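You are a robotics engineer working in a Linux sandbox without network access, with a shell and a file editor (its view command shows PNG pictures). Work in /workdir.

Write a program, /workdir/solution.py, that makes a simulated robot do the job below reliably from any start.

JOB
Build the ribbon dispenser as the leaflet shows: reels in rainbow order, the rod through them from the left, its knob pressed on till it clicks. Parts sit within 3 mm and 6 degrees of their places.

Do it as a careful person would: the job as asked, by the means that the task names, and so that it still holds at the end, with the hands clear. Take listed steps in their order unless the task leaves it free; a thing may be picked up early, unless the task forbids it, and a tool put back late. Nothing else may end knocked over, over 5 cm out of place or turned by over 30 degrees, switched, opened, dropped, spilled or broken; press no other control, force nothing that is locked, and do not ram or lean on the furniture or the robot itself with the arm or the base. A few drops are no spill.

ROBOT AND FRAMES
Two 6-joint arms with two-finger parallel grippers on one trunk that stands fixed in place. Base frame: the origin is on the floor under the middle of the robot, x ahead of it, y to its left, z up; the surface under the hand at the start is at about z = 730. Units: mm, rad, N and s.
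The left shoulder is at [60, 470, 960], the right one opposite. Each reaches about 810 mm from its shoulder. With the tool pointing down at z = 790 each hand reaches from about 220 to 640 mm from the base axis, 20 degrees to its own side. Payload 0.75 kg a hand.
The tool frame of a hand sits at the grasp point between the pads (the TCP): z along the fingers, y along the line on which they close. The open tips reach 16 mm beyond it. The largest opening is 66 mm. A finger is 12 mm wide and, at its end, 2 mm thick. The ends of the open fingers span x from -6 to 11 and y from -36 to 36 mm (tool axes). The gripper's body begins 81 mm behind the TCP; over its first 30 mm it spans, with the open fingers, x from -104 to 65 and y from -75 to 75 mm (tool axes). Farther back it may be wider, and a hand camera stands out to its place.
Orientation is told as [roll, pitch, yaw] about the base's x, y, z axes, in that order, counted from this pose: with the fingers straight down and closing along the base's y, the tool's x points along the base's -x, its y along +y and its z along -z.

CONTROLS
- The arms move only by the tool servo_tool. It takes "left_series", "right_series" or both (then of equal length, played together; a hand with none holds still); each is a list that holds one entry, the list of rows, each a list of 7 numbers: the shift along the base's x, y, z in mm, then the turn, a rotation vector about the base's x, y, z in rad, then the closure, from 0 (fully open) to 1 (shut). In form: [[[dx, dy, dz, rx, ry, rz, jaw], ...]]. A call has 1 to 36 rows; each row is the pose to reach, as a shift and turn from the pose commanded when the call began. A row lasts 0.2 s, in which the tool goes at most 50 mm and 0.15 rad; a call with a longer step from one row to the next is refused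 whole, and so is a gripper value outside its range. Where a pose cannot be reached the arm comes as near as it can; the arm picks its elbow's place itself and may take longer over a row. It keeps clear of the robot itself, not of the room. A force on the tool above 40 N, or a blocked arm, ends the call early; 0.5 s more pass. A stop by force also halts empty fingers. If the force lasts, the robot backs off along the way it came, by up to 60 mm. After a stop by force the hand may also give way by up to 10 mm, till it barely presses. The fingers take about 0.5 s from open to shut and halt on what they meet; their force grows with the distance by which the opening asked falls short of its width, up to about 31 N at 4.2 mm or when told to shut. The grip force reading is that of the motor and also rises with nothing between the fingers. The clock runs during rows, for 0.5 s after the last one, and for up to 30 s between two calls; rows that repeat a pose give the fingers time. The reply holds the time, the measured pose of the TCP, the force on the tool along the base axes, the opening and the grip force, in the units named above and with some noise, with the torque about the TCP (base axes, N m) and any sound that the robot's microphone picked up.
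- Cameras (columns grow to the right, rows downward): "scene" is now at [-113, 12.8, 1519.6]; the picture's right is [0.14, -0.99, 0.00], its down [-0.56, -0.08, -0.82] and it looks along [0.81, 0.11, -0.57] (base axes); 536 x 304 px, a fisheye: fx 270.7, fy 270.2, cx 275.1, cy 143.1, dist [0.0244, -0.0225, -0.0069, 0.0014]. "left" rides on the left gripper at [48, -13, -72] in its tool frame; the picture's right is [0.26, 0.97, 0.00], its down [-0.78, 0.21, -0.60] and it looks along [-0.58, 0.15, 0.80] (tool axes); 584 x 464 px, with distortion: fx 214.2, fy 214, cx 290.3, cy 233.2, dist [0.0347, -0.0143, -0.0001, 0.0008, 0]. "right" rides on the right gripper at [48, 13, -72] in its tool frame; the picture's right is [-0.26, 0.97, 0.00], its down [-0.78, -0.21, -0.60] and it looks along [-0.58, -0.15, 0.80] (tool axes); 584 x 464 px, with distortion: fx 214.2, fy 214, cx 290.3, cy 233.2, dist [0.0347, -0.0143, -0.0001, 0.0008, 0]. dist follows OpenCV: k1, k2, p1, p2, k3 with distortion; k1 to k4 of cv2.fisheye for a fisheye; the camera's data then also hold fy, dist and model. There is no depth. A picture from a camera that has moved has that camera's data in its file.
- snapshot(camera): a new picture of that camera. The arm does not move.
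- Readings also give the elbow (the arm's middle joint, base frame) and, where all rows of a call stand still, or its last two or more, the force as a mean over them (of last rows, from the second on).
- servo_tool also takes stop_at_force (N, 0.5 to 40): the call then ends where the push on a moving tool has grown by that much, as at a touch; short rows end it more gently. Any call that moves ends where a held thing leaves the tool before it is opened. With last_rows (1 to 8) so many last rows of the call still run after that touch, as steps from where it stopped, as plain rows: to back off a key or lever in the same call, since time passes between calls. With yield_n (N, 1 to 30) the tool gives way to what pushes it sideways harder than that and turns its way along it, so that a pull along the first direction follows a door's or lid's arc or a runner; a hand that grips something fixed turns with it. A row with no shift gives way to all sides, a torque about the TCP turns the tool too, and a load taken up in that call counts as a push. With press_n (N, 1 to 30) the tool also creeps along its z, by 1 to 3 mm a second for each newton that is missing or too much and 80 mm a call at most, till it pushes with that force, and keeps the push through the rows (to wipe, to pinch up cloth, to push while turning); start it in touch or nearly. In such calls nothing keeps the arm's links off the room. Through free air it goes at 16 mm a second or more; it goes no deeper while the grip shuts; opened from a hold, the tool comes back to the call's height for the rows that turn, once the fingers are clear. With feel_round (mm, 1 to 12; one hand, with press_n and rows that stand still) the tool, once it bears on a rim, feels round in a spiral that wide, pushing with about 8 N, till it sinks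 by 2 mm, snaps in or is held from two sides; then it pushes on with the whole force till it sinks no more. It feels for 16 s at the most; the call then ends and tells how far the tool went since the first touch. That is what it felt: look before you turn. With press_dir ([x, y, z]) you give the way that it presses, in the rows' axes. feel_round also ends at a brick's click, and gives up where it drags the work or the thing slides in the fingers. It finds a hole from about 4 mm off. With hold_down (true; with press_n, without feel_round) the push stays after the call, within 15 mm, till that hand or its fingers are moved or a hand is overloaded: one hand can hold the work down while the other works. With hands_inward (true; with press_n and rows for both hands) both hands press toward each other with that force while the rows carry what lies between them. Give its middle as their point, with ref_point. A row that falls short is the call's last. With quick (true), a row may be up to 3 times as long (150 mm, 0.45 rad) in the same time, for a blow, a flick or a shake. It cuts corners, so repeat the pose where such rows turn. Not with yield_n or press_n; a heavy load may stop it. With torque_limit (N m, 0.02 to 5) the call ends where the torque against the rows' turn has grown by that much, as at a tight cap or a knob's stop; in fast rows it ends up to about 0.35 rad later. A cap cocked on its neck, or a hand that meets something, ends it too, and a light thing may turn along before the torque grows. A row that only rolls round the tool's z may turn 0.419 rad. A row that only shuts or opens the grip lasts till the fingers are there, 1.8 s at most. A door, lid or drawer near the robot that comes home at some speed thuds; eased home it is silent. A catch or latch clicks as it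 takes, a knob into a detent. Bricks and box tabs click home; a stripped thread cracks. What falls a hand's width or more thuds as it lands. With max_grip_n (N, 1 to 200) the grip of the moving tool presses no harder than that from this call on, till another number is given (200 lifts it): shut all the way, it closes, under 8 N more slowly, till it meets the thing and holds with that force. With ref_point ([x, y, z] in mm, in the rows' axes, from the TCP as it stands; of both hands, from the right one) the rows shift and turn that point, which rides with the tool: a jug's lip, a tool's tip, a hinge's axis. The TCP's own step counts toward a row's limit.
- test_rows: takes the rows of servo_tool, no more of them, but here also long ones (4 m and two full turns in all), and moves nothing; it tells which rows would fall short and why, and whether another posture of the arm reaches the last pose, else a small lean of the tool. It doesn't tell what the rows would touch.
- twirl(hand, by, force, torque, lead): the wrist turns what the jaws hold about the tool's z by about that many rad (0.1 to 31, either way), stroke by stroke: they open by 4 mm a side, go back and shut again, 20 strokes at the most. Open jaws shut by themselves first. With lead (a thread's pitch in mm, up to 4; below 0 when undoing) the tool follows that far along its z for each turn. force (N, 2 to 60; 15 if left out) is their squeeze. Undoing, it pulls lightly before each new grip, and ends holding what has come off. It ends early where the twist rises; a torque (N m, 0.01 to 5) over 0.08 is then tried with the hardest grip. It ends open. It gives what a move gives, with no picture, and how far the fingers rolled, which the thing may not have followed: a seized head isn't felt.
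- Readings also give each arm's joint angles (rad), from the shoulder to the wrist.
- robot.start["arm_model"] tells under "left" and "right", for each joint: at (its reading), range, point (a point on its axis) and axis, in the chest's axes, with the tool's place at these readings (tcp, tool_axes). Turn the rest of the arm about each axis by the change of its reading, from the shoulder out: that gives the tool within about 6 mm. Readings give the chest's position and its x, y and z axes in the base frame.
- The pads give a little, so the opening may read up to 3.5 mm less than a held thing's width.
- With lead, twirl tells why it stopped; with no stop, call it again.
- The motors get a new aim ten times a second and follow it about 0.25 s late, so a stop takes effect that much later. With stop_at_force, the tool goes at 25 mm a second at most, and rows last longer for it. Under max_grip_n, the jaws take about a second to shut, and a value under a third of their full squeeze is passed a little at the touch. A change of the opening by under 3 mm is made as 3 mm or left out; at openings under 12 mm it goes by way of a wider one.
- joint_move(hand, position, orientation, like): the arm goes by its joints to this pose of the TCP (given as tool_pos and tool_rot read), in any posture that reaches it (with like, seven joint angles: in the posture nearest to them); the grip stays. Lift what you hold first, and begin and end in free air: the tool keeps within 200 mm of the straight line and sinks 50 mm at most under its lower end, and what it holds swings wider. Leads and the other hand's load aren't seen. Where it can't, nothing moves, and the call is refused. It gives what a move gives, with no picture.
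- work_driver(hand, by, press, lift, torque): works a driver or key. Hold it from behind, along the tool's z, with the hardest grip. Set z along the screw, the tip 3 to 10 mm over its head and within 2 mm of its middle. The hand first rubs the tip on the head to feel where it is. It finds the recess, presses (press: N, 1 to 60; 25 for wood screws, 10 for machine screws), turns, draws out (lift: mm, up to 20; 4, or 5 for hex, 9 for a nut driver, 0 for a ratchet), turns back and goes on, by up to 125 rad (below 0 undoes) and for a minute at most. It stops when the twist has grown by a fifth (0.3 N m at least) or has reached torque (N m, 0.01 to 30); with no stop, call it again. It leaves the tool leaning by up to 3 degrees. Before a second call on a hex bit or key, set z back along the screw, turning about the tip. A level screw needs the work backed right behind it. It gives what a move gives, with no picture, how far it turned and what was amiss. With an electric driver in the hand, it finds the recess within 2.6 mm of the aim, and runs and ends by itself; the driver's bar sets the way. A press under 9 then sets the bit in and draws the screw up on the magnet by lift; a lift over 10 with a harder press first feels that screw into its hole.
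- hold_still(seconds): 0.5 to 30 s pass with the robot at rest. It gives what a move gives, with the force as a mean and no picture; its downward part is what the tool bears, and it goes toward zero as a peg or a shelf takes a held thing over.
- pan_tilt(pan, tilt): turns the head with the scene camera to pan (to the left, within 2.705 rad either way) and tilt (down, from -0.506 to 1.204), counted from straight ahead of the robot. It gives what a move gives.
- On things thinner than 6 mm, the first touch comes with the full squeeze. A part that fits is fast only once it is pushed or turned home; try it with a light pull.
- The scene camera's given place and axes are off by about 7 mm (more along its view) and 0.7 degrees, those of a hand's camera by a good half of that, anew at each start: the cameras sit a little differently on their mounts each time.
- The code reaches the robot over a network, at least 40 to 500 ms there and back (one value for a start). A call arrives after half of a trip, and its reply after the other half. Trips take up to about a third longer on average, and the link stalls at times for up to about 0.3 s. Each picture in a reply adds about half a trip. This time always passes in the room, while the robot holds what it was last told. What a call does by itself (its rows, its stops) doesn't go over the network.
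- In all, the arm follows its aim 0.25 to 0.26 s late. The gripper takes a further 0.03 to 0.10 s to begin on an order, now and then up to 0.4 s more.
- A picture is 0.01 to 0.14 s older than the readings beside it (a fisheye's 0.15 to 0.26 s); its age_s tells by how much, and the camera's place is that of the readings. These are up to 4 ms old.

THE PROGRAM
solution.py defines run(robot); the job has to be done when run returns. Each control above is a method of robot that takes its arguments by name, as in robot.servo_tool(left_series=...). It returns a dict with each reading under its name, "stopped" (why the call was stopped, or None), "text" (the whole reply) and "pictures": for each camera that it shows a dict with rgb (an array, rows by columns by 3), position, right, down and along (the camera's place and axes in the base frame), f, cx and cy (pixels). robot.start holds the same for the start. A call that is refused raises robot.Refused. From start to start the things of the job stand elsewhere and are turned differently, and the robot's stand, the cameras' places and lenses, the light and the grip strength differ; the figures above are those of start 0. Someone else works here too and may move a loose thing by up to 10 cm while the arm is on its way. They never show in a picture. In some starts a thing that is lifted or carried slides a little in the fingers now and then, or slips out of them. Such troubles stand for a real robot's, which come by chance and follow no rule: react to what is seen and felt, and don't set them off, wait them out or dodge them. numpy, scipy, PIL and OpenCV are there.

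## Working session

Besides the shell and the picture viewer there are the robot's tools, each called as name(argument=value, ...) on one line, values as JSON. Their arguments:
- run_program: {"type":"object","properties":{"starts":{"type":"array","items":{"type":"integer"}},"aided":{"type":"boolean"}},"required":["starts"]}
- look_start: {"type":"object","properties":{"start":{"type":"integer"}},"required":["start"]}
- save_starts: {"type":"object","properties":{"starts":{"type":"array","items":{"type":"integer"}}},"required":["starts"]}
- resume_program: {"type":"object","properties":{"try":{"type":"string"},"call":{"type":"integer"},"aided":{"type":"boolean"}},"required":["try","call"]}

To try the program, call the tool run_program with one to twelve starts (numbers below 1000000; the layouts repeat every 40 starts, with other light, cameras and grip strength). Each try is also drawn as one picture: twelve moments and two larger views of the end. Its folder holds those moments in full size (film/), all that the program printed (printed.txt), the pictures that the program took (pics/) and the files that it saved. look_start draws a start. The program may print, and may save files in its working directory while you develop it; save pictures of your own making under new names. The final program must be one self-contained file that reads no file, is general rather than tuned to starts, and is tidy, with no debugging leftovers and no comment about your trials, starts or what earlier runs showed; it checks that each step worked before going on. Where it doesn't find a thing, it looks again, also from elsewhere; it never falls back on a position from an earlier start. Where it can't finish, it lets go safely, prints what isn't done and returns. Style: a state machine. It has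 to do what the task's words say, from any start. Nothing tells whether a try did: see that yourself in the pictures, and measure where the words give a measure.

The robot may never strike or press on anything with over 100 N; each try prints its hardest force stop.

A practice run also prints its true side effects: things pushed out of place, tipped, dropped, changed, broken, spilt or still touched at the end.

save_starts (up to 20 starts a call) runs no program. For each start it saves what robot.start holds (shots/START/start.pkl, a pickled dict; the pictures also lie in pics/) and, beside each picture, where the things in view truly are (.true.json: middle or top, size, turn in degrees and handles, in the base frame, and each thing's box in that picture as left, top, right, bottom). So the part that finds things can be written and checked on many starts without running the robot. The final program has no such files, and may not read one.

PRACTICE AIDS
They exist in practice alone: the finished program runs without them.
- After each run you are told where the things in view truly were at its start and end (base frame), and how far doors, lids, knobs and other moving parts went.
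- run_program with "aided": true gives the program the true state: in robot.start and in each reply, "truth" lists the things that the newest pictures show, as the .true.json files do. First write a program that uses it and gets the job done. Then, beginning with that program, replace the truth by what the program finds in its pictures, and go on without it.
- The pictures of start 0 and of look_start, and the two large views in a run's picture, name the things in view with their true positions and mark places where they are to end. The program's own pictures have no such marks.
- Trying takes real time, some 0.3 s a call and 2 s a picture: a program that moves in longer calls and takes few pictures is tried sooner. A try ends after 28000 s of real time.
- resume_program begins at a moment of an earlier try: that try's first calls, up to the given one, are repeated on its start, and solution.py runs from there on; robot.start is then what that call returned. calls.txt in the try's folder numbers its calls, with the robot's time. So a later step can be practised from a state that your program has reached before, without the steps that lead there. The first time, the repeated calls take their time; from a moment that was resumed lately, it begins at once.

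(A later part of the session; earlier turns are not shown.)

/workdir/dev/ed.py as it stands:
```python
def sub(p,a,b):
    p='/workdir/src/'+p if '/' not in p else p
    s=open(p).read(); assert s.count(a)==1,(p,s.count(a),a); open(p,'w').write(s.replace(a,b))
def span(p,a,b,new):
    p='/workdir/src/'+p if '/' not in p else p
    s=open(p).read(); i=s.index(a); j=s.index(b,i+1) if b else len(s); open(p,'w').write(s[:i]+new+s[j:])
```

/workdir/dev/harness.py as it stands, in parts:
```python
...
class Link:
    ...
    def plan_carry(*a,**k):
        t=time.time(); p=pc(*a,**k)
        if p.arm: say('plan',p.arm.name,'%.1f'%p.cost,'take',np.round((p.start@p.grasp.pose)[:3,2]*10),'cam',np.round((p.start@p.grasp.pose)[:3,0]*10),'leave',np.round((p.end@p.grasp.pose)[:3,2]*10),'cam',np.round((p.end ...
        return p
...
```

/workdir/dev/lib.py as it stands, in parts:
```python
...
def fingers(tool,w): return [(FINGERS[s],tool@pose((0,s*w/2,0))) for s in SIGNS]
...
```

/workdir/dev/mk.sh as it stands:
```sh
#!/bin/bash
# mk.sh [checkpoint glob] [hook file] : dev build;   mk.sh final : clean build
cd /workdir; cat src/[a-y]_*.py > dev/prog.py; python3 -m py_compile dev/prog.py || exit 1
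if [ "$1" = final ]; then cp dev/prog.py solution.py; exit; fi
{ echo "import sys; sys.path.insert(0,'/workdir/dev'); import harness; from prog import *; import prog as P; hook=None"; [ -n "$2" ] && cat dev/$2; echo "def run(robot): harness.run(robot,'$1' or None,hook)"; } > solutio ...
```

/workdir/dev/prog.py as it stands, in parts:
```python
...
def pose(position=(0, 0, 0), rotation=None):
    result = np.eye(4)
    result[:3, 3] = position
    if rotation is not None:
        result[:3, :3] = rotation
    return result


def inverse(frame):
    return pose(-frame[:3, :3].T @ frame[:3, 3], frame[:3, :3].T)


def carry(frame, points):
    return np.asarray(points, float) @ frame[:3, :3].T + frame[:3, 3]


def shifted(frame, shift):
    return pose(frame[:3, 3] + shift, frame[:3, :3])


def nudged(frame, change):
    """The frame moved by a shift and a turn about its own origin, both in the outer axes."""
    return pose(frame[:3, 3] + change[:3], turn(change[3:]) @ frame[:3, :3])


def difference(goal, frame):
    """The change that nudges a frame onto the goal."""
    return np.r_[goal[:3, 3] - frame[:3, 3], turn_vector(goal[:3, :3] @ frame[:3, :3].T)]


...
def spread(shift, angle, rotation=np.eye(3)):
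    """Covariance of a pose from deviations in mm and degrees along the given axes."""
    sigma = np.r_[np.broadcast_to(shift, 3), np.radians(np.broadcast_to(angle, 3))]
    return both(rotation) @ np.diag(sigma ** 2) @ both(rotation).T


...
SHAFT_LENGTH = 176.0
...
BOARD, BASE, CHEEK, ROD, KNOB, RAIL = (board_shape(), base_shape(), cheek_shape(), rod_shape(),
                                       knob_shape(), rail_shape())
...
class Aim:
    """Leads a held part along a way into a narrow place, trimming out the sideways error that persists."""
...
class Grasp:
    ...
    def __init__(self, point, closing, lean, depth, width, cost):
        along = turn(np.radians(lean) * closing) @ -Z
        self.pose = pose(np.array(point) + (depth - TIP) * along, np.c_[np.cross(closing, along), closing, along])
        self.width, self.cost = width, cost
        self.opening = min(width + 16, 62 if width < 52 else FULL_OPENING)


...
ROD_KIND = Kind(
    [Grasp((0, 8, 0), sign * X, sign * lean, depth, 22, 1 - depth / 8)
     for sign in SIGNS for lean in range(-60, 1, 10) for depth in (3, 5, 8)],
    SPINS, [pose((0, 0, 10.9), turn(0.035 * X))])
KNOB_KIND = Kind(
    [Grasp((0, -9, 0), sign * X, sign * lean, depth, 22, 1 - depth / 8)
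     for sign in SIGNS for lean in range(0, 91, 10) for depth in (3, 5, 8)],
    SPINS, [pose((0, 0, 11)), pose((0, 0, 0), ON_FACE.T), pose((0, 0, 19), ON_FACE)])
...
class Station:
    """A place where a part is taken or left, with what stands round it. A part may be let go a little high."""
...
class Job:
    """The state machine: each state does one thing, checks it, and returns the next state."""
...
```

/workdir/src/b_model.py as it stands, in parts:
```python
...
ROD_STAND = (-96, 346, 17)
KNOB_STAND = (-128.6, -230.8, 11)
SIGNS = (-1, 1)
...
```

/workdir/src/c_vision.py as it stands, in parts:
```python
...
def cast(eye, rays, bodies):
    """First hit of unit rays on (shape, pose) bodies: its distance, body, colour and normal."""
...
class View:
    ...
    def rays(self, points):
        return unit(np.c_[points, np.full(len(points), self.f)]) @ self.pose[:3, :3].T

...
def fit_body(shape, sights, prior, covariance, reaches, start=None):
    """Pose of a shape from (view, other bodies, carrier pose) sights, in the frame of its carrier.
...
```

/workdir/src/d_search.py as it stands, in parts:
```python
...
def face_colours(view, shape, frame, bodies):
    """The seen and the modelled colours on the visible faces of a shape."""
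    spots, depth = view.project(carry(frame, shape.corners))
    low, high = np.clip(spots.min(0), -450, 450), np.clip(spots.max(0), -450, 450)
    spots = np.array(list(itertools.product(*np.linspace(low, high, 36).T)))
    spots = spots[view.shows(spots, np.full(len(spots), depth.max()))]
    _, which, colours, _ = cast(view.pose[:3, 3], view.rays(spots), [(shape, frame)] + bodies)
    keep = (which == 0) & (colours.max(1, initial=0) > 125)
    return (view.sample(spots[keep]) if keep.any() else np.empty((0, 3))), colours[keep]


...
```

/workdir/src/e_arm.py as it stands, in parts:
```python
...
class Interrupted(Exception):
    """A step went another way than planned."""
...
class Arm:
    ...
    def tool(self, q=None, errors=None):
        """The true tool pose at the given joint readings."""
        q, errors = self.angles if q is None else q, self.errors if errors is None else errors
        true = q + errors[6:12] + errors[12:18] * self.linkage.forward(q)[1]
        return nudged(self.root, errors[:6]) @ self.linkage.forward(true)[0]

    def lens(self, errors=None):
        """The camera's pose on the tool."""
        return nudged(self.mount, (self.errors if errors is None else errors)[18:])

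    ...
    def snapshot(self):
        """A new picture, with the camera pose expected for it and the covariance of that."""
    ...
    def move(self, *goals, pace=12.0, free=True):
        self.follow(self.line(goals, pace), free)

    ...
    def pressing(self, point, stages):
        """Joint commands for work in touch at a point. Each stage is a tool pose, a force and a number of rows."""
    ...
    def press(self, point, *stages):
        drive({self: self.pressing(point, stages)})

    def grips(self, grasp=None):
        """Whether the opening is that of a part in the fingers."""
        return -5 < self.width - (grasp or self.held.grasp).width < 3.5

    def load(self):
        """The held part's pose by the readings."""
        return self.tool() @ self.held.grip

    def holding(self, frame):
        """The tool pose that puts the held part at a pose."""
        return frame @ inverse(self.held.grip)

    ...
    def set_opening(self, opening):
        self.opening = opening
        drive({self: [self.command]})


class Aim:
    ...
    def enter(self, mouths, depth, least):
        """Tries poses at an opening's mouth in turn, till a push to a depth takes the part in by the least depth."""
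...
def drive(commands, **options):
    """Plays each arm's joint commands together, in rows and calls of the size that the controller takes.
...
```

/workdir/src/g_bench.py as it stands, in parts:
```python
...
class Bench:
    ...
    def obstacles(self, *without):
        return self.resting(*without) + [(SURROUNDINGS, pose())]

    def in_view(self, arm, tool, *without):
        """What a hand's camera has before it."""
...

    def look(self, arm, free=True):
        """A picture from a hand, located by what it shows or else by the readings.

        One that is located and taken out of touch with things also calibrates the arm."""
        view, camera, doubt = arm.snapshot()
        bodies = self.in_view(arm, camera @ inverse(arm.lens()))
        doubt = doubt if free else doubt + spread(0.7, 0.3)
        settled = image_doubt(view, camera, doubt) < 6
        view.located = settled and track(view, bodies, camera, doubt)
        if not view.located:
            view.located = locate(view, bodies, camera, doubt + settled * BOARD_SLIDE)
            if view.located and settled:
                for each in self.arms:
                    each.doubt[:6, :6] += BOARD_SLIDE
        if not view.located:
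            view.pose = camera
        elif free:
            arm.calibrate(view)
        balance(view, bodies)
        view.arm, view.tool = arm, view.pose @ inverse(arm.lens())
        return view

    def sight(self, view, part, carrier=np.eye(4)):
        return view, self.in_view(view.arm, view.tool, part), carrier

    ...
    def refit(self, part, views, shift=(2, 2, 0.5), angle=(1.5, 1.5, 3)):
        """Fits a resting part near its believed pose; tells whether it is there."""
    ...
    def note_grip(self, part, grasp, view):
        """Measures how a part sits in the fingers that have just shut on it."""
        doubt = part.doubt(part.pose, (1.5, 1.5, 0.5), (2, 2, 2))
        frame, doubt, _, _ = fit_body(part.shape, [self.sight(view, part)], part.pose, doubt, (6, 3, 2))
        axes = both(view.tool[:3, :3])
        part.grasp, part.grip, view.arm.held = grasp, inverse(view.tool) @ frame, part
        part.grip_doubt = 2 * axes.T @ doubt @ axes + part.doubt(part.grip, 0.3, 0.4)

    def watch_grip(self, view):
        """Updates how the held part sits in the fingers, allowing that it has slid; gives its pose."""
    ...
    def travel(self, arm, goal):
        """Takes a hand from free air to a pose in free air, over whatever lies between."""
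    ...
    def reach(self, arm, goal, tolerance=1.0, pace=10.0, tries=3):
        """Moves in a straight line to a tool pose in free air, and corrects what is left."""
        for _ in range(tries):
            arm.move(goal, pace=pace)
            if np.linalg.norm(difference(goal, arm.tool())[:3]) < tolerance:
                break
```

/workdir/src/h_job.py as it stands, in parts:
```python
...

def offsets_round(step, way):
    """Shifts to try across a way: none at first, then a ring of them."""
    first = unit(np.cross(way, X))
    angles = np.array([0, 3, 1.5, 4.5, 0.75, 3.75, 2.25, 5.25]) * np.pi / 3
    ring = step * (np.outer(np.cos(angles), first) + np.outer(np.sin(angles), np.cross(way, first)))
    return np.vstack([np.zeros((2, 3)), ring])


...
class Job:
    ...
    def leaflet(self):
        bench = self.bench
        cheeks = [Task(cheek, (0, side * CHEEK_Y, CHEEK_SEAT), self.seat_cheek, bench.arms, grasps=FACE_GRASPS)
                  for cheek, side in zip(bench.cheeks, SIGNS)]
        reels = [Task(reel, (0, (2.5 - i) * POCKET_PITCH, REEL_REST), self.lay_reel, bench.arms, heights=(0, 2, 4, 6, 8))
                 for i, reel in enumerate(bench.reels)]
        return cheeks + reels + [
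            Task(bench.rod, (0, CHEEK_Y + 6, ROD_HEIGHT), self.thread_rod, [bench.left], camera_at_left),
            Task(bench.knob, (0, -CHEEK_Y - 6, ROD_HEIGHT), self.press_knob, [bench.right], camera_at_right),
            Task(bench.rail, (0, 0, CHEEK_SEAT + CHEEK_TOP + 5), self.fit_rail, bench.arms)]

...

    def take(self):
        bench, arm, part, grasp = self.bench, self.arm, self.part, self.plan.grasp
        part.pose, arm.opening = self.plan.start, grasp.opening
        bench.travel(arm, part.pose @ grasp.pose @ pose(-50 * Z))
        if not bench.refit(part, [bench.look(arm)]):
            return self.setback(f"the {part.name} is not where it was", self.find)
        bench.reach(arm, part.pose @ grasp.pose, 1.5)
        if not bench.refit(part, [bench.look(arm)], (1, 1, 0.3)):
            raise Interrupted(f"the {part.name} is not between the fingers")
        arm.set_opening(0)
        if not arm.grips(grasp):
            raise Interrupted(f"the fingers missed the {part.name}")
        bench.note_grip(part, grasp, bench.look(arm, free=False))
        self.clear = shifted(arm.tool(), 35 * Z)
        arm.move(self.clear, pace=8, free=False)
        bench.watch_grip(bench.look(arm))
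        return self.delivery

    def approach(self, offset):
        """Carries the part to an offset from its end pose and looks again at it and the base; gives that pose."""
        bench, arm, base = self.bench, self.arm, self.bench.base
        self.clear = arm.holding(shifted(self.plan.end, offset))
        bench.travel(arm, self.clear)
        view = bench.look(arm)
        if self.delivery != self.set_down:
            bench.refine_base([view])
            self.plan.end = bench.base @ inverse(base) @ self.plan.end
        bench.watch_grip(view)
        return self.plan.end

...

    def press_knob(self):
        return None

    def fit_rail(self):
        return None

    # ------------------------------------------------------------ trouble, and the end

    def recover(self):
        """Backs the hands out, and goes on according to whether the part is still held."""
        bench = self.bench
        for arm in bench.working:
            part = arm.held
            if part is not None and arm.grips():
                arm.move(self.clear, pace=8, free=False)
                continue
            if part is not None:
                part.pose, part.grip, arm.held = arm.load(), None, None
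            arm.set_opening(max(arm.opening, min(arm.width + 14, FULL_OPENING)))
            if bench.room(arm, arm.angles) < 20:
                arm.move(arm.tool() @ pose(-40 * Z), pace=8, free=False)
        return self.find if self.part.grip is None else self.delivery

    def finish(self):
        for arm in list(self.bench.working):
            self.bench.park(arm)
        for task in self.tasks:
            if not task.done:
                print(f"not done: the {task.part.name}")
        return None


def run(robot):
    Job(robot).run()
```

```bash
cd /workdir; ls runs; ls runs/020*; ls runs/020*/ck; cat dev/tr.sh dev/ov.py dev/k5.py; dev/tr.sh 020 | tail -40; ls start0/pics shots/0 shots/0/pics
```

```text
002_start1
004_start0
005_start23
006_start23
007_start0
007_start7
008_start0
009_start0
010_start0
011_start0
012_start0
013_start0
014_start0
015_start0
016_start0
017_start0
018_start0
019_start0
020_start0
calls.txt
ck
film
film.png
fits.pkl
log.pkl
pics
printed.txt
prog.py.txt
solution.py
stiff.txt
trace.txt
views
221_thread_rod.pkl
238_release.pkl
241_check.pkl
242_choose.pkl
242_prepare.pkl
242_take.pkl
248_finish.pkl
#!/bin/bash
# tr.sh [run prefix] [from] [to] : print a trace
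d=$(ls -d /workdir/runs/${1}* | tail -1); awk -v a=${2:-0} -v b=${3:-99999} '$1>=a && $1<=b' $d/trace.txt | sed 's/  */ /g; s/\[ /[/g; s/\. / /g; s/\.\]/]/g'
# ov.py run out scale cols half  n[:x,y,z] ...   crops of logged views with the last fit of each drawn
from lib import *
sys.path.insert(0,'/workdir/dev'); import prog
run=sorted(glob.glob(f'/workdir/runs/{sys.argv[1]}*'))[-1]; s=float(sys.argv[3]); cols=int(sys.argv[4]); half=int(sys.argv[5]); ims=[]
F=pickle.load(open(run+'/fits.pkl','rb'))
def B(b): return [(eval(n),f) for n,f in b]
for a in sys.argv[6:]:
    raw=a.endswith('r'); a=a.rstrip('r'); n=int(a.split(':')[0]); v,b,prior,cov=pickle.load(open(f'{run}/views/{n:03d}.pkl','rb')); v.rgb=v.rgb.astype(np.float32)
    fs=[f for f in F if any(x[0]==n for x in f[2])]; sets=[]; c=None
    if fs:
        f=fs[-1]; _,bb,car=[x for x in f[2] if x[0]==n][0]; fr=car@f[6][0]; c=fr[:3,3]; b=[(f[1],fr)]+bb
        sets=[edge_traces(v,[0],B(b),2,2.0),edge_traces(v,[1,2],B(b),2,3.0)]
    else: sets=[edge_traces(v,[0,1],B(b),2),grid_traces(v,B(b),2)]
    if ':' in a: c=[float(x) for x in a.split(':')[1].split(',')]
    im=overlay(v,[] if raw else sets,around(v,c,half) if half and c is not None else None,s,.75); cv2.putText(im,str(n),(3,14),0,.5,(0,255,255)); ims.append(im)
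show(sys.argv[2],tile(ims,cols))
def hook(job,state):
    job.most=0
232 507 aim short 1.5 beside 0.5 trim [0.8 0 0.6 -0.1 0 -0.1]
233 509 move l 5 at [0.5 163.8 49.6] err [-0.2 0.9 -0.6 -0.2 -0 0.1] F [-5 3 1]
233 509 aim short 0.9 beside 1.0 trim [0.4 0 0.6 0.1 0 -0.1]
234 511 move l 5 at [-0.3 146.9 50.3] err [-0.5 0.3 -0.1 0 -0.3 -0.2] F [-5 3 1]
234 511 aim short 0.3 beside 1.3 trim [0.5 0 0.3 0 0 0.1]
235 513 move l 5 at [-0.2 131.5 49.9] err [-0.4 0.9 -0.3 -0 -0.1 -0.2] F [-5 4 1]
235 513 aim short 0.9 beside 0.3 trim [0.4 0 0.3 0 0 0.2]
236 514 move l 4 at [-0.6 120.7 49.8] err [-0.7 1.6 -0.4 0 0 -0.1] F [-6 4 1]
236 514 aim short 1.6 beside 0.2 trim [0.6 0 0.4 0 0 0.1]
237 516 move l 5 at [-0.7 105.3 49.2] err [-0.9 1.4 -1.1 -0 -0 0.1] F [-5 5 2]
237 516 aim short 1.4 beside 0.8 trim [0.8 0 0.8 0 0 0 ]
238 518 move l 4 at [0.3 93 50.3] err [-0 1.8 -0.6 0.1 -0.1 0.2] F [-5 4 1]
238 518 aim short 1.8 beside 1.5 trim [0.3 0 0.7 -0.1 0 -0.1]
238 518 STATE release rod
239 519 press l err [-0.5 -0 -0 0 0.1 -0.1] want [0 0 0] F [-1 0 -1]
240 520 jaw l 38 37.5
241 523 move l 9 at [-4.8 110.2 96.7] err [0.8 0.2 -0.3 -0.1 -0.2 -0.1] F [5 -4 -2]
241 523 STATE check rod
242 523 cam 0.65 0.53 [-0.2 -0.1 0 -0.2 -0.2 -0 ] 0.1s
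242 523 fit ROD 21 0.50 [0.3 0.3 -0.9 0 0 -0.6] sd [0.4 0.8 0.8 1.9 0 1.6]
242 523 colour 0.73
242 523 STATE choose rod
242 523 STATE prepare knob
242 523 plan right 1.2 take [0 3 -9] cam [0 -9 -3] leave [-0 3 -9] cam [-0 -9 -3] [-0.2 -82.9 43.1] tcp [0 -13.4 12.2] 0.3s
242 523 STATE take knob
244 535 move l 47 at [-169.1 464.7 252.8] err [0.1 0.1 0 -0.1 0.2 -0 ] F [4 -1 0]
245 542 move r 34 at [-128.1 -260.8 71 ] err [0.5 0.5 0.8 0.1 -0.2 -0.2] F [1 0 1]
246 542 cam 0.55 0.45 [0.4 -0.1 0.3 0 0.1 -0.1] 0.1s
246 542 fit KNOB 27 0.61 [-2.3 -0.1 0 -0.2 -0 -0.9] sd [0.4 0.4 0.5 1.4 0 2 ]
246 542 colour 0.64
247 545 move r 8 at [-131.8 -244.7 22.9] err [-0.7 -0.4 -0.4 0 0.2 -0.1] F [-2 -2 2]
248 545 cam 0.43 0.48 [0.5 0.1 0.1 -0.1 0.1 -0 ] 0.1s
248 545 fit KNOB 26 0.59 [-0.1 -0.1 0 -0.2 0 0.2] sd [0.3 0.4 0.3 1.4 0 1.6]
248 545 colour 0.26
248 545 PRINT the knob is not between the fingers
248 545 STATE finish knob
249 553 move r 32 at [-171.4 -359.1 253.8] err [-0.2 0.7 -0.3 0.1 -0.2 -0 ] F [0 1 -2]
249 553 PRINT not done: the knob
249 553 PRINT not done: the tie rail
249 553 END real 74 s
shots/0:
pics
start.pkl

shots/0/pics:
000_left.json
000_left.png
000_left.true.json
000_right.json
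000_right.png
000_right.true.json
000_scene.json
000_scene.png
000_scene.true.json

start0/pics:
000_left.json
000_left.png
000_right.json
000_right.png
000_scene.json
000_scene.png
```

View /workdir/start0/pics/000_scene.png

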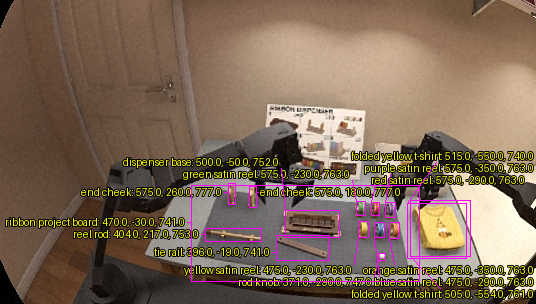

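```bash
cd /workdir/dev; export OMP_NUM_THREADS=1 OPENBLAS_NUM_THREADS=1; python3 ov.py 020 a 4 2 60 246r 248r 246 248; cat ../shots/0/pics/000_scene.true.json | python3 -c "
import json,sys
d=json.load(sys.stdin)
for t in (d if isinstance(d,list) else d.get('things',d)): print(t)
"; ls ../v | head -80
```

```text
{'name': 'end cheek', 'centre': [575.0, 260.0, 777.0], 'size': [10.0, 54.0, 83.0], 'yaw': -90.0, 'tilt': 0, 'foot_top_z': [736.0, 819.0], 'box': [228, 183, 235, 204]}
{'name': 'end cheek', 'centre': [575.0, 180.0, 777.0], 'size': [10.0, 54.0, 83.0], 'yaw': -90.0, 'tilt': 0, 'foot_top_z': [736.0, 819.0], 'box': [249, 186, 256, 207]}
{'name': 'red satin reel', 'centre': [575.0, -290.0, 763.0], 'size': [50.0, 50.0, 18.0], 'yaw': 9.0, 'tilt': 90, 'foot_top_z': [738.0, 788.0], 'box': [371, 202, 379, 215]}
{'name': 'orange satin reel', 'centre': [475.0, -350.0, 763.0], 'size': [50.0, 50.0, 18.0], 'yaw': 10.0, 'tilt': 90, 'foot_top_z': [738.0, 788.0], 'box': [389, 222, 399, 238]}
{'name': 'yellow satin reel', 'centre': [475.0, -230.0, 763.0], 'size': [50.0, 50.0, 18.0], 'yaw': 15.0, 'tilt': 90, 'foot_top_z': [738.0, 788.0], 'box': [358, 221, 368, 237]}
{'name': 'green satin reel', 'centre': [575.0, -230.0, 763.0], 'size': [50.0, 50.0, 18.0], 'yaw': 11.0, 'tilt': 90, 'foot_top_z': [738.0, 788.0], 'box': [356, 201, 365, 215]}
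{'name': 'blue satin reel', 'centre': [475.0, -290.0, 763.0], 'size': [50.0, 50.0, 18.0], 'yaw': 12.0, 'tilt': 90, 'foot_top_z': [738.0, 788.0], 'box': [374, 222, 384, 237]}
{'name': 'purple satin reel', 'centre': [575.0, -350.0, 763.0], 'size': [50.0, 50.0, 18.0], 'yaw': 7.0, 'tilt': 90, 'foot_top_z': [738.0, 788.0], 'box': [385, 202, 395, 217]}
{'name': 'reel rod', 'centre': [404.0, 217.0, 753.0], 'size': [22.0, 22.0, 194.0], 'yaw': 0.0, 'tilt': 90, 'foot_top_z': [739.0, 766.0], 'box': [205, 228, 261, 241]}
{'name': 'tie rail', 'centre': [396.0, -19.0, 741.0], 'size': [176.0, 22.0, 10.0], 'yaw': 73.0, 'tilt': 0, 'foot_top_z': [736.0, 746.0], 'box': [276, 235, 329, 260]}
{'name': 'rod knob', 'centre': [371.0, -290.0, 747.0], 'size': [22.0, 22.0, 19.0], 'yaw': 180.0, 'tilt': 90, 'foot_top_z': [735.0, 759.0], 'box': [378, 253, 385, 260]}
{'name': 'ribbon project board', 'centre': [470.0, -30.0, 741.0], 'size': [720.0, 320.0, 23.0], 'yaw': -90.0, 'tilt': 0, 'foot_top_z': [730.0, 753.0], 'box': [191, 185, 419, 281]}
{'name': 'dispenser base', 'centre': [500.0, -50.0, 752.0], 'size': [190.0, 84.0, 32.0], 'yaw': -90.0, 'tilt': 0, 'foot_top_z': [736.0, 768.0], 'box': [285, 210, 339, 237]}
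{'name': 'folded yellow t-shirt', 'centre': [505.0, -554.0, 761.0], 'size': [189.0, 229.0, 21.0], 'yaw': -89.0, 'tilt': 0, 'foot_top_z': [751.0, 772.0], 'box': [410, 200, 470, 256]}
{'name': 'folded yellow t-shirt', 'centre': [515.0, -550.0, 740.0], 'size': [189.0, 229.0, 21.0], 'yaw': -91.0, 'tilt': 0, 'foot_top_z': [728.0, 752.0], 'box': [407, 203, 466, 258]}
a.png
b.png
```

View /workdir/v/a.png

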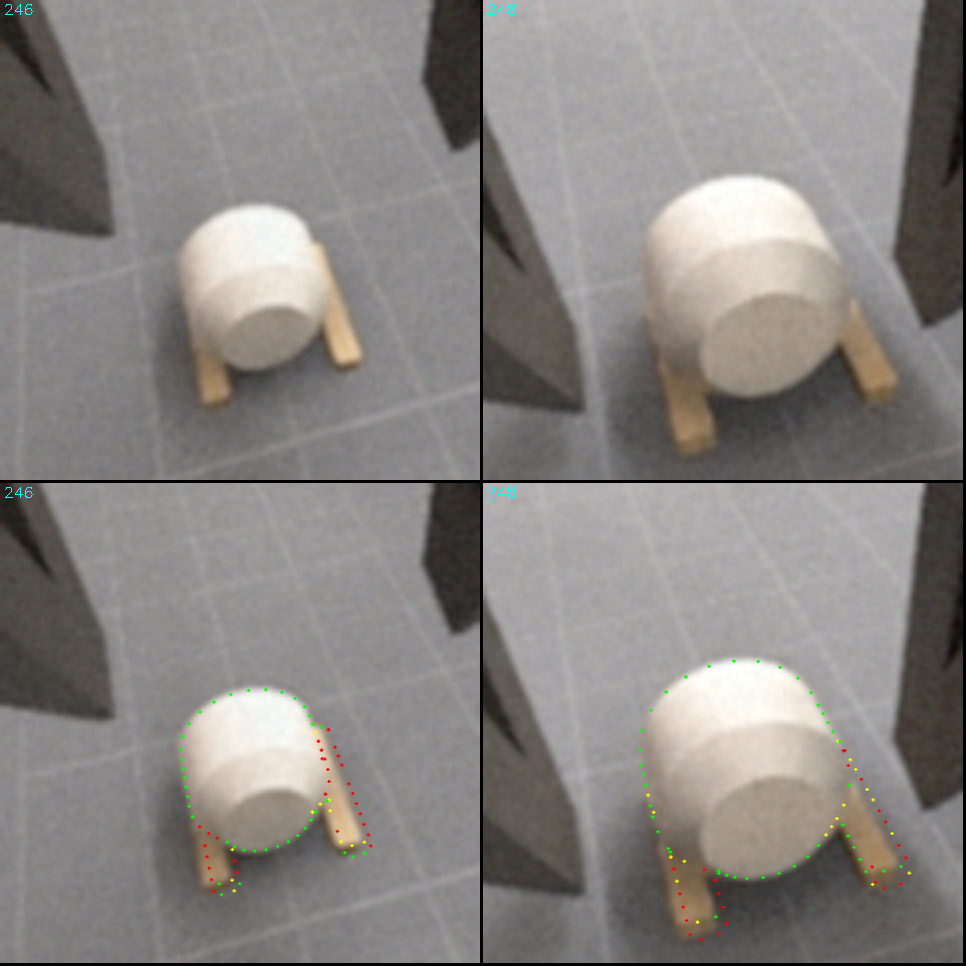

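```bash
cd /workdir/dev; cat ed.py; cat > /tmp/e1.py <<'E'
from ed import *
sub('b_model','KNOB_STAND = (-128.6, -230.8, 11)','KNOB_STAND = (-130, -230.6, 11)')
sub('d_search','''    _, which, colours, _ = cast(view.pose[:3, 3], view.rays(spots), [(shape, frame)] + bodies)
    keep = (which == 0) & (colours.max(1, initial=0) > 125)
''','''    _, which, colours, normals = cast(view.pose[:3, 3], view.rays(spots), [(shape, frame)] + bodies)
    shaded_white = (colours == COLOURS["white"]).all(1) & (normals[:, 2] < 0.5)
    keep = (which == 0) & (colours.max(1, initial=0) > 125) & ~shaded_white
''')
sub('f_parts','        self.width, self.cost = width, cost\n','        self.lean, self.width, self.cost = abs(lean), width, cost\n')
span('h_job','    def take(self):','    def approach(','''    def seize(self, part, plan):
        """Shuts a hand on a part, after seeing it from above and again between the fingers."""
        bench, arm, grasp = self.bench, plan.arm, plan.grasp
        part.pose, arm.opening = plan.start, grasp.opening
        bench.travel(arm, part.pose @ grasp.pose @ pose(-50 * Z))
        if not bench.refit(part, [bench.look(arm)]):
            raise Interrupted(f"the {part.name} is not where it was")
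        bench.reach(arm, part.pose @ grasp.pose, 1.5)
        if not bench.refit(part, [bench.look(arm)], (1, 1, 0.3)):
            raise Interrupted(f"the {part.name} is not between the fingers")
        arm.set_opening(0)
        if not arm.grips(grasp):
            raise Interrupted(f"the fingers missed the {part.name}")
        bench.note_grip(part, grasp, bench.look(arm, free=False))

    def take(self):
        bench, arm = self.bench, self.arm
        self.seize(self.part, self.plan)
        self.clear = shifted(arm.tool(), 35 * Z)
        arm.move(self.clear, pace=8, free=False)
        bench.watch_grip(bench.look(arm))
        return self.delivery

''')
E
PYTHONPATH=. python3 /tmp/e1.py; grep -n "def take" -A12 ../src/h_job.py | head -30; grep -n "def approach" -B3 -A3 ../src/h_job.py
```

```text
def sub(p,a,b):
    p='/workdir/src/'+p if '/' not in p else p
    s=open(p).read(); assert s.count(a)==1,(p,s.count(a),a); open(p,'w').write(s.replace(a,b))
def span(p,a,b,new):
    p='/workdir/src/'+p if '/' not in p else p
    s=open(p).read(); i=s.index(a); j=s.index(b,i+1) if b else len(s); open(p,'w').write(s[:i]+new+s[j:])
161:    def take(self):
162-        bench, arm, part, grasp = self.bench, self.arm, self.part, self.plan.grasp
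163-        part.pose, arm.opening = self.plan.start, grasp.opening
164-        bench.travel(arm, part.pose @ grasp.pose @ pose(-50 * Z))
165-        if not bench.refit(part, [bench.look(arm)]):
166-            return self.setback(f"the {part.name} is not where it was", self.find)
167-        bench.reach(arm, part.pose @ grasp.pose, 1.5)
168-        if not bench.refit(part, [bench.look(arm)], (1, 1, 0.3)):
169-            raise Interrupted(f"the {part.name} is not between the fingers")
170-        arm.set_opening(0)
171-        if not arm.grips(grasp):
172-            raise Interrupted(f"the fingers missed the {part.name}")
173-        bench.note_grip(part, grasp, bench.look(arm, free=False))
176-        bench.watch_grip(bench.look(arm))
177-        return self.delivery
178-
179:    def approach(self, offset):
180-        """Carries the part to an offset from its end pose and looks again at it and the base; gives that pose."""
181-        bench, arm, base = self.bench, self.arm, self.bench.base
182-        self.clear = arm.holding(shifted(self.plan.end, offset))Traceback (most recent call last):
  File "/tmp/e1.py", line 2, in <module>
    sub('b_model','KNOB_STAND = (-128.6, -230.8, 11)','KNOB_STAND = (-130, -230.6, 11)')
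    ~~~^^^^^^^^^^^^^^^^^^^^^^^^^^^^^^^^^^^^^^^^^^^^^^^^^^^^^^^^^^^^^^^^^^^^^^^^^^^^^^^^^
  File "/workdir/dev/ed.py", line 3, in sub
    s=open(p).read(); assert s.count(a)==1,(p,s.count(a),a); open(p,'w').write(s.replace(a,b))
      ~~~~^^^
FileNotFoundError: [Errno 2] No such file or directory: '/workdir/src/b_model'
```

```bash
cd /workdir/dev; sed -i "s/'\/workdir\/src\/'+p if/'\/workdir\/src\/'+p.replace('.py','')+'.py' if/" ed.py; PYTHONPATH=. python3 /tmp/e1.py; cat > /tmp/e2.py <<'E'
from ed import *
span('g_bench','    def look(self, arm, free=True):','        settled =','''    def look(self, arm, free=True, near=None):
        """A picture from a hand, located by what it shows or else by the readings.

        One that is located and taken out of touch with things also calibrates the arm.
        A hand that pushes hard is sought near a given pose instead, since its readings are off."""
        view, camera, doubt = arm.snapshot()
        doubt = doubt if free else doubt + spread(0.7, 0.3)
        if near is not None:
            camera, doubt = near @ arm.lens(), spread(1.0, 0.4)
        bodies = self.in_view(arm, camera @ inverse(arm.lens()))
''')
sub('h_job','''self.press_knob, [bench.right], camera_at_right),''','''self.press_knob, [bench.right], camera_at_right,
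                 slanting(KNOB_KIND)),''')
sub('h_job','''def offsets_round(''','''def slanting(kind):
    """The grasps that leave room for the other hand at the rod's far end."""
    return [grasp for grasp in kind.grasps if 50 <= grasp.lean <= 60]


def offsets_round(''')
span('h_job','    def press_knob(self):','    def fit_rail','''    def press_knob(self):
        """Backs the rod's head with the left hand and sets the knob on its tip."""
        bench, arm, rod = self.bench, self.arm, self.bench.rod
        self.approach((0, -30, 28))
        station = Station(rod, rod.pose, bench.obstacles(rod), camera_at_left)
        plan = plan_carry(station, station, [bench.left], slanting(ROD_KIND))
        if plan.arm is None:
            raise Interrupted("the rod's head cannot be reached")
        self.seize(rod, plan)
        return self.enter_knob

    def enter_knob(self):
        bench, arm, rod = self.bench, self.arm, self.bench.rod
        bench.left.press(bench.left.load()[:3, 3], (bench.left.tool(), np.array([0, -2.0, -1]), 3))
        view = bench.look(arm)
        frame = bench.left.load()
        frame = fit_body(ROD, [bench.sight(view, rod)], frame, rod.doubt(frame, 0.7, 0.3), (5, 3, 2))[0]
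        tip = pose(carry(frame, -SHAFT_LENGTH * Y), self.plan.end[:3, :3])
        say('tip', tip[:3, 3], carry(bench.left.load(), -SHAFT_LENGTH * Y))
        self.clear = arm.holding(shifted(tip, -15 * Y))
        bench.reach(arm, self.clear, 1.5, 6)
        bench.watch_grip(bench.look(arm))
        aim = Aim(arm, Y, np.zeros(3))
        aim.enter([tip], 8, -5)
        say('knob', bench.watch_grip(bench.look(arm, free=False))[:3, 3])
        return self.squeeze

    def squeeze(self):
        bench = self.bench
        seen = {arm: bench.look(arm, free=False).tool for arm in bench.arms}
        home = dict(seen)
        for force in (3, 6, 9, 12, 15, 18, 21, 24, 27):
            commands = {}
            for arm in bench.arms:
                drift = difference(home[arm], seen[arm]) * [1, 0, 1, 1, 1, 1]
                push = np.array([0, -arm.side * force, -1.5])
                commands[arm] = arm.pressing(arm.load()[:3, 3], [(nudged(arm.tool(), drift), push, 4)])
            text = drive(commands)
            for arm in bench.arms:
                view = bench.look(arm, free=False, near=seen[arm])
                seen[arm] = view.tool
                say(force, arm.name, 'moved', difference(seen[arm], home[arm]) * [1, 1, 1, 57, 57, 57], 'flex', difference(arm.tool(), seen[arm]) * [1, 1, 1, 57, 57, 57],
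                    'F', self.robot.log[-2 - (arm is bench.right)][3][arm.name + '_force'], 'part', bench.watch_grip(view)[:3, 3])
            if "click" in text:
                break
        return self.stop

    def stop(self):
        return None

''')
E
PYTHONPATH=. python3 /tmp/e2.py; cat > k6.py <<'E'
def hook(job,state):
    job.most=0
    t=job.task; t.grasps=P.slanting(P.KNOB_KIND) if hasattr(P.KNOB_KIND.grasps[0],'lean') else None
    job.bench.knob.pose=P.pose(P.KNOB_STAND)
    job.finish=lambda:None
E
./mk.sh '020*/ck/242_prepare.pkl' k6.py; cat ../solution.py
```

```text
import sys; sys.path.insert(0,'/workdir/dev'); import harness; from prog import *; import prog as P; hook=None
def hook(job,state):
    job.most=0
    t=job.task; t.grasps=P.slanting(P.KNOB_KIND) if hasattr(P.KNOB_KIND.grasps[0],'lean') else None
    job.bench.knob.pose=P.pose(P.KNOB_STAND)
    job.finish=lambda:None
def run(robot): harness.run(robot,'020*/ck/242_prepare.pkl' or None,hook)
```

resume_program(try="020_start0", call=242)

```text
start 0: the program crashed; ended at 523 s after 0 calls; force stops 0; side effects: none; picture: runs/021_start0/film.png
truly, at the start (base frame, mm): end cheek middle [575.0, 260.0, 777.0], turned -90.0 degrees; end cheek middle [575.0, 180.0, 777.0], turned -90.0 degrees; red satin reel middle [575.0, -290.0, 763.0], turned 9.0 degrees; orange satin reel middle [475.0, -350.0, 763.0], turned 10.0 degrees; yellow satin reel middle [475.0, -230.0, 763.0], turned 15.0 degrees; green satin reel middle [575.0, -230.0, 763.0], turned 11.0 degrees; blue satin reel middle [475.0, -290.0, 763.0], turned 12.0 degrees; purple satin reel middle [575.0, -350.0, 763.0], turned 7.0 degrees; reel rod middle [404.0, 217.0, 753.0], turned 0.0 degrees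; tie rail middle [396.0, -19.0, 741.0], turned 73.0 degrees; rod knob middle [371.0, -290.0, 747.0], turned 180.0 degrees; ribbon project board middle [470.0, -30.0, 741.0], turned -90.0 degrees; dispenser base middle [500.0, -50.0, 752.0], turned -90.0 degrees; folded yellow t-shirt middle [505.0, -554.0, 761.0], turned -89.0 degrees; folded yellow t-shirt middle [515.0, -550.0, 740.0], turned -91.0 degrees
truly, at the end (base frame, mm): end cheek middle [500.0, 25.0, 781.0], turned -90.0 degrees; end cheek middle [500.0, -128.0, 781.0], turned -90.0 degrees; red satin reel middle [500.0, 5.0, 779.0], turned 0.0 degrees; orange satin reel middle [500.0, -18.0, 779.0], turned -180.0 degrees; yellow satin reel middle [500.0, -40.0, 779.0], turned 0.0 degrees; green satin reel middle [500.0, -63.0, 779.0], turned -1.0 degrees; blue satin reel middle [500.0, -85.0, 779.0], turned 0.0 degrees; purple satin reel middle [500.0, -108.0, 779.0], turned 0.0 degrees; reel rod middle [499.0, -48.0, 778.0], turned 0.0 degrees; tie rail middle [396.0, -20.0, 741.0], turned 73.0 degrees; rod knob middle [369.0, -291.0, 747.0], turned 0.0 degrees; dispenser base middle [500.0, -51.0, 752.0], turned -90.0 degrees; ribbon project board middle [470.0, -31.0, 741.0], turned -90.0 degrees; folded yellow t-shirt middle [505.0, -554.0, 761.0], turned -89.0 degrees; folded yellow t-shirt middle [515.0, -550.0, 740.0], turned -91.0 degrees; dispenser leaflet middle [857.0, -41.0, 863.0], turned -88.0 degrees
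Traceback (most recent call last):
  File "solution.py", line 7, in run
    def run(robot): harness.run(robot,'020*/ck/242_prepare.pkl' or None,hook)
                    ~~~~~~~~~~~^^^^^^^^^^^^^^^^^^^^^^^^^^^^^^^^^^^^^^^^^^^^^^
  File "/workdir/dev/harness.py", line 89, in run
    job.run(state)
    ~~~~~~~^^^^^^^
  File "/workdir/dev/prog.py", line 1534, in run
    state = self.step(state)
  File "/workdir/dev/harness.py", line 69, in step
    os.makedirs('ck',exist_ok=True); pickle.dump((job,state.__name__,L.n),open('ck/%03d_%s.pkl'%(L.n,state.__name__),'wb'))
                                     ~~~~~~~~~~~^^^^^^^^^^^^^^^^^^^^^^^^^^^^^^^^^^^^^^^^^^^^^^^^^^^^^^^^^^^^^^^^^^^^^^^^^^^
AttributeError: Can't get local object 'hook.<locals>.<lambda>'
```

```bash
cd /workdir/dev; cat > k6.py <<'E'
def hook(job,state):
    job.most=0
    job.task.grasps=P.slanting(P.KNOB_KIND)
    job.bench.knob.pose=P.pose(P.KNOB_STAND)
    def finish(s): return None
    P.Job.finish=finish
E
./mk.sh '020*/ck/242_prepare.pkl' k6.py
```

```text
(no output)
```

resume_program(try="020_start0", call=242)

```text
start 0: the program ran to its end; ended at 579 s after 19 calls; force stops 0; side effects: rd knob is still touched; picture: runs/022_start0/film.png
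truly, at the start (base frame, mm): end cheek middle [575.0, 260.0, 777.0], turned -90.0 degrees; end cheek middle [575.0, 180.0, 777.0], turned -90.0 degrees; red satin reel middle [575.0, -290.0, 763.0], turned 9.0 degrees; orange satin reel middle [475.0, -350.0, 763.0], turned 10.0 degrees; yellow satin reel middle [475.0, -230.0, 763.0], turned 15.0 degrees; green satin reel middle [575.0, -230.0, 763.0], turned 11.0 degrees; blue satin reel middle [475.0, -290.0, 763.0], turned 12.0 degrees; purple satin reel middle [575.0, -350.0, 763.0], turned 7.0 degrees; reel rod middle [404.0, 217.0, 753.0], turned 0.0 degrees; tie rail middle [396.0, -19.0, 741.0], turned 73.0 degrees; rod knob middle [371.0, -290.0, 747.0], turned 180.0 degrees; ribbon project board middle [470.0, -30.0, 741.0], turned -90.0 degrees; dispenser base middle [500.0, -50.0, 752.0], turned -90.0 degrees; folded yellow t-shirt middle [505.0, -554.0, 761.0], turned -89.0 degrees; folded yellow t-shirt middle [515.0, -550.0, 740.0], turned -91.0 degrees
truly, at the end (base frame, mm): end cheek middle [498.0, 25.0, 781.0], turned -90.0 degrees; end cheek middle [498.0, -128.0, 781.0], turned -90.0 degrees; red satin reel middle [498.0, 5.0, 779.0], turned 0.0 degrees; orange satin reel middle [498.0, -18.0, 779.0], turned 180.0 degrees; yellow satin reel middle [498.0, -40.0, 779.0], turned 0.0 degrees; green satin reel middle [498.0, -63.0, 779.0], turned 0.0 degrees; blue satin reel middle [498.0, -85.0, 779.0], turned 0.0 degrees; purple satin reel middle [497.0, -108.0, 779.0], turned 0.0 degrees; reel rod middle [498.0, -48.0, 778.0], turned 0.0 degrees; tie rail middle [394.0, -20.0, 741.0], turned 73.0 degrees; rod knob middle [500.0, -170.0, 806.0], turned 72.0 degrees; ribbon project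 board middle [468.0, -31.0, 741.0], turned -90.0 degrees; dispenser base middle [498.0, -52.0, 752.0], turned -90.0 degrees; dispenser leaflet middle [857.0, -41.0, 863.0], turned -88.0 degrees; folded yellow t-shirt middle [515.0, -550.0, 740.0], turned -91.0 degrees; folded yellow t-shirt middle [505.0, -554.0, 761.0], turned -89.0 degrees
the rod is not between the fingers
```

```bash
cd /workdir/dev; ./tr.sh 022
```

```text
242 0 STATE prepare knob
242 0 plan right 3.2 take [0 8 -6] cam [0 -6 -8] leave [-2 8 -6] cam [-2 -6 -7] [-0.2 -82.9 43.1] tcp [0 -19 8.4] 0.1s
242 0 STATE take knob
244 538 move l 47 at [-169.7 464.4 253.1] err [-0.5 -0.1 0.2 -0.1 -0 0 ] F [3 0 1]
246 550 move r 49 at [-129.7 -287.2 52.1] err [0.3 0.7 0.6 -0.2 -0 0.1] F [0 0 2]
247 550 cam 0.55 0.47 [0.3 -0.2 -0.1 0.1 0.1 0.1] 0.3s
247 550 fit KNOB 20 0.61 [-0.9 -0.7 0 0.2 0 -1 ] sd [0.4 1 0.4 1.4 0 2 ]
247 550 colour 0.87
248 552 move r 7 at [-131.6 -250.3 18.9] err [-0.4 -0 -0.4 0.1 0.4 -0.3] F [-2 -1 3]
249 552 cam 0.52 0.35 [-0 0.1 0.2 -0.2 0 -0 ] 0.1s
249 552 fit KNOB 15 0.55 [-0 -0.1 -0 0.2 -0 -0.1] sd [0.4 0.7 0.2 1.1 0 1.9]
249 552 colour 0.69
250 554 jaw r 0 24.8
251 554 cam 0.54 0.27 [0.6 -0.3 0.4 -0.1 0.1 0.1] 0.1s
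251 554 fit KNOB 11 0.48 [-0.5 -0.5 0.3 -0.2 0 0.2] sd [0.4 1 0.2 1.5 0 1.8]
252 556 move r 7 at [-130 -250.2 54.4] err [0.6 0.2 0.1 -0 0.2 0.2] F [3 0 -5]
253 556 cam 0.60 0.39 [3.6 -0.7 0.2 -0 0 0.2] 0.1s
253 556 fit KNOB 3 0.16 [0.1 0 -0.1 0.1 0.1 0.1] sd [0.8 0.6 1.1 1.9 2.1 1.6]
253 556 fit KNOB 10 0.46 [1.1 -0.3 -3.9 0.1 5.2 0 ] sd [0.8 0.6 1 2.1 2.8 1.8]
253 556 STATE press_knob knob
254 563 move r 25 at [2.2 -128.5 76.4] err [0.2 0.1 0.6 -0.3 0.1 -0.3] F [-4 0 2]
255 563 cam 0.70 0.46 [2.6 -0.5 -0.2 0.1 0 0.3] 0.1s
255 563 fit BASE 83 0.70 [0.1 0 0 0.1 -0.2 0 ] sd [0.2 0.3 0.3 0.2 0.3 0.2]
255 563 fit KNOB 8 0.41 [-0.1 -0 0.1 -0.4 0.4 -0.4] sd [0.9 0.8 1 2.8 3.6 2.4]
255 563 fit KNOB 8 0.51 [0.6 -0.2 0.3 0.1 3.2 0 ] sd [1.3 0.8 1.3 2.8 5.2 2.3]
255 563 plan left 2.4 take [-1 -8 -6] cam [-1 6 -8] leave [-1 -8 -6] cam [-1 6 -8] [0.1 82.4 42.2] tcp [0 18 8.4] 0.1s
257 575 move l 52 at [6.7 139.2 82.1] err [0.5 0.6 -0.3 0.3 0.2 0.5] F [-4 2 1]
258 575 cam 0.70 0.49 [1 0.7 -0.5 -0.1 -0.1 0.4] 0.2s
258 575 fit ROD 21 0.62 [-0.2 0.8 0 -0 -0 0.7] sd [0.4 1.1 0.4 1.4 0 2.1]
258 575 colour 0.71
259 578 move l 7 at [1.5 102.6 49.6] err [0.6 1.4 -0.9 0.3 0.4 0.2] F [-4 2 3]
260 579 move l 1 at [1.6 100.8 50.4] err [0.6 -0.4 -0.1 -0.2 -0.2 -0 ] F [6 -2 -4]
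261 579 cam 0.69 0.41 [0.5 0.3 -0.9 -0.1 -0 0.2] 0.1s
261 579 fit ROD 22 0.74 [-0.1 -0.1 -0 0 0 -0.7] sd [0.3 0.6 0.2 1.1 0 1.7]
261 579 colour 0.26
261 579 PRINT the rod is not between the fingers
261 579 STATE finish knob
261 579 END real 59 s
```

```bash
cd /workdir/dev; export OMP_NUM_THREADS=1 OPENBLAS_NUM_THREADS=1; python3 ov.py 022 a 3 3 60 247 249 251 253 255 261; python3 - <<'E'
import pickle
L=pickle.load(open('/workdir/runs/022_start0/log.pkl','rb'))
for n,name,k,r in L:
    if 249<=n<=254: print(n,name,r.get('right_gripper_width'),r.get('right_finger_force'),r.get('right_force'),r['text'][:150].replace('\n','|'))
E
```

```text
249 snapshot None None None taken
250 servo_tool 24.8 31.0 [-2.5, -1.7, 5.0] t: 553.8|left_tool_pos: [329.6, 410.0, 989.9]|left_tool_rot: [0.0, 0.0, 0.002]|left_force: [2.6, -0.8, 0.2]|left_mean force: [3.56, -0.95, 0.72]|left_
251 snapshot None None None taken
252 servo_tool 20.7 30.8 [2.6, 0.1, -4.9] t: 556.4|left_tool_pos: [329.6, 410.0, 989.9]|left_tool_rot: [0.0, 0.0, 0.002]|left_force: [3.2, -1.1, 1.1]|left_ft_torque: [-0.04, 0.02, -0.01]|left_
253 snapshot None None None taken
254 servo_tool 20.7 31.3 [-4.1, -0.3, 1.6] t: 562.6|left_tool_pos: [329.6, 410.0, 989.9]|left_tool_rot: [0.0, 0.0, 0.002]|left_force: [2.8, -1.1, 0.5]|left_ft_torque: [-0.05, 0.06, 0.0]|left_gr
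```

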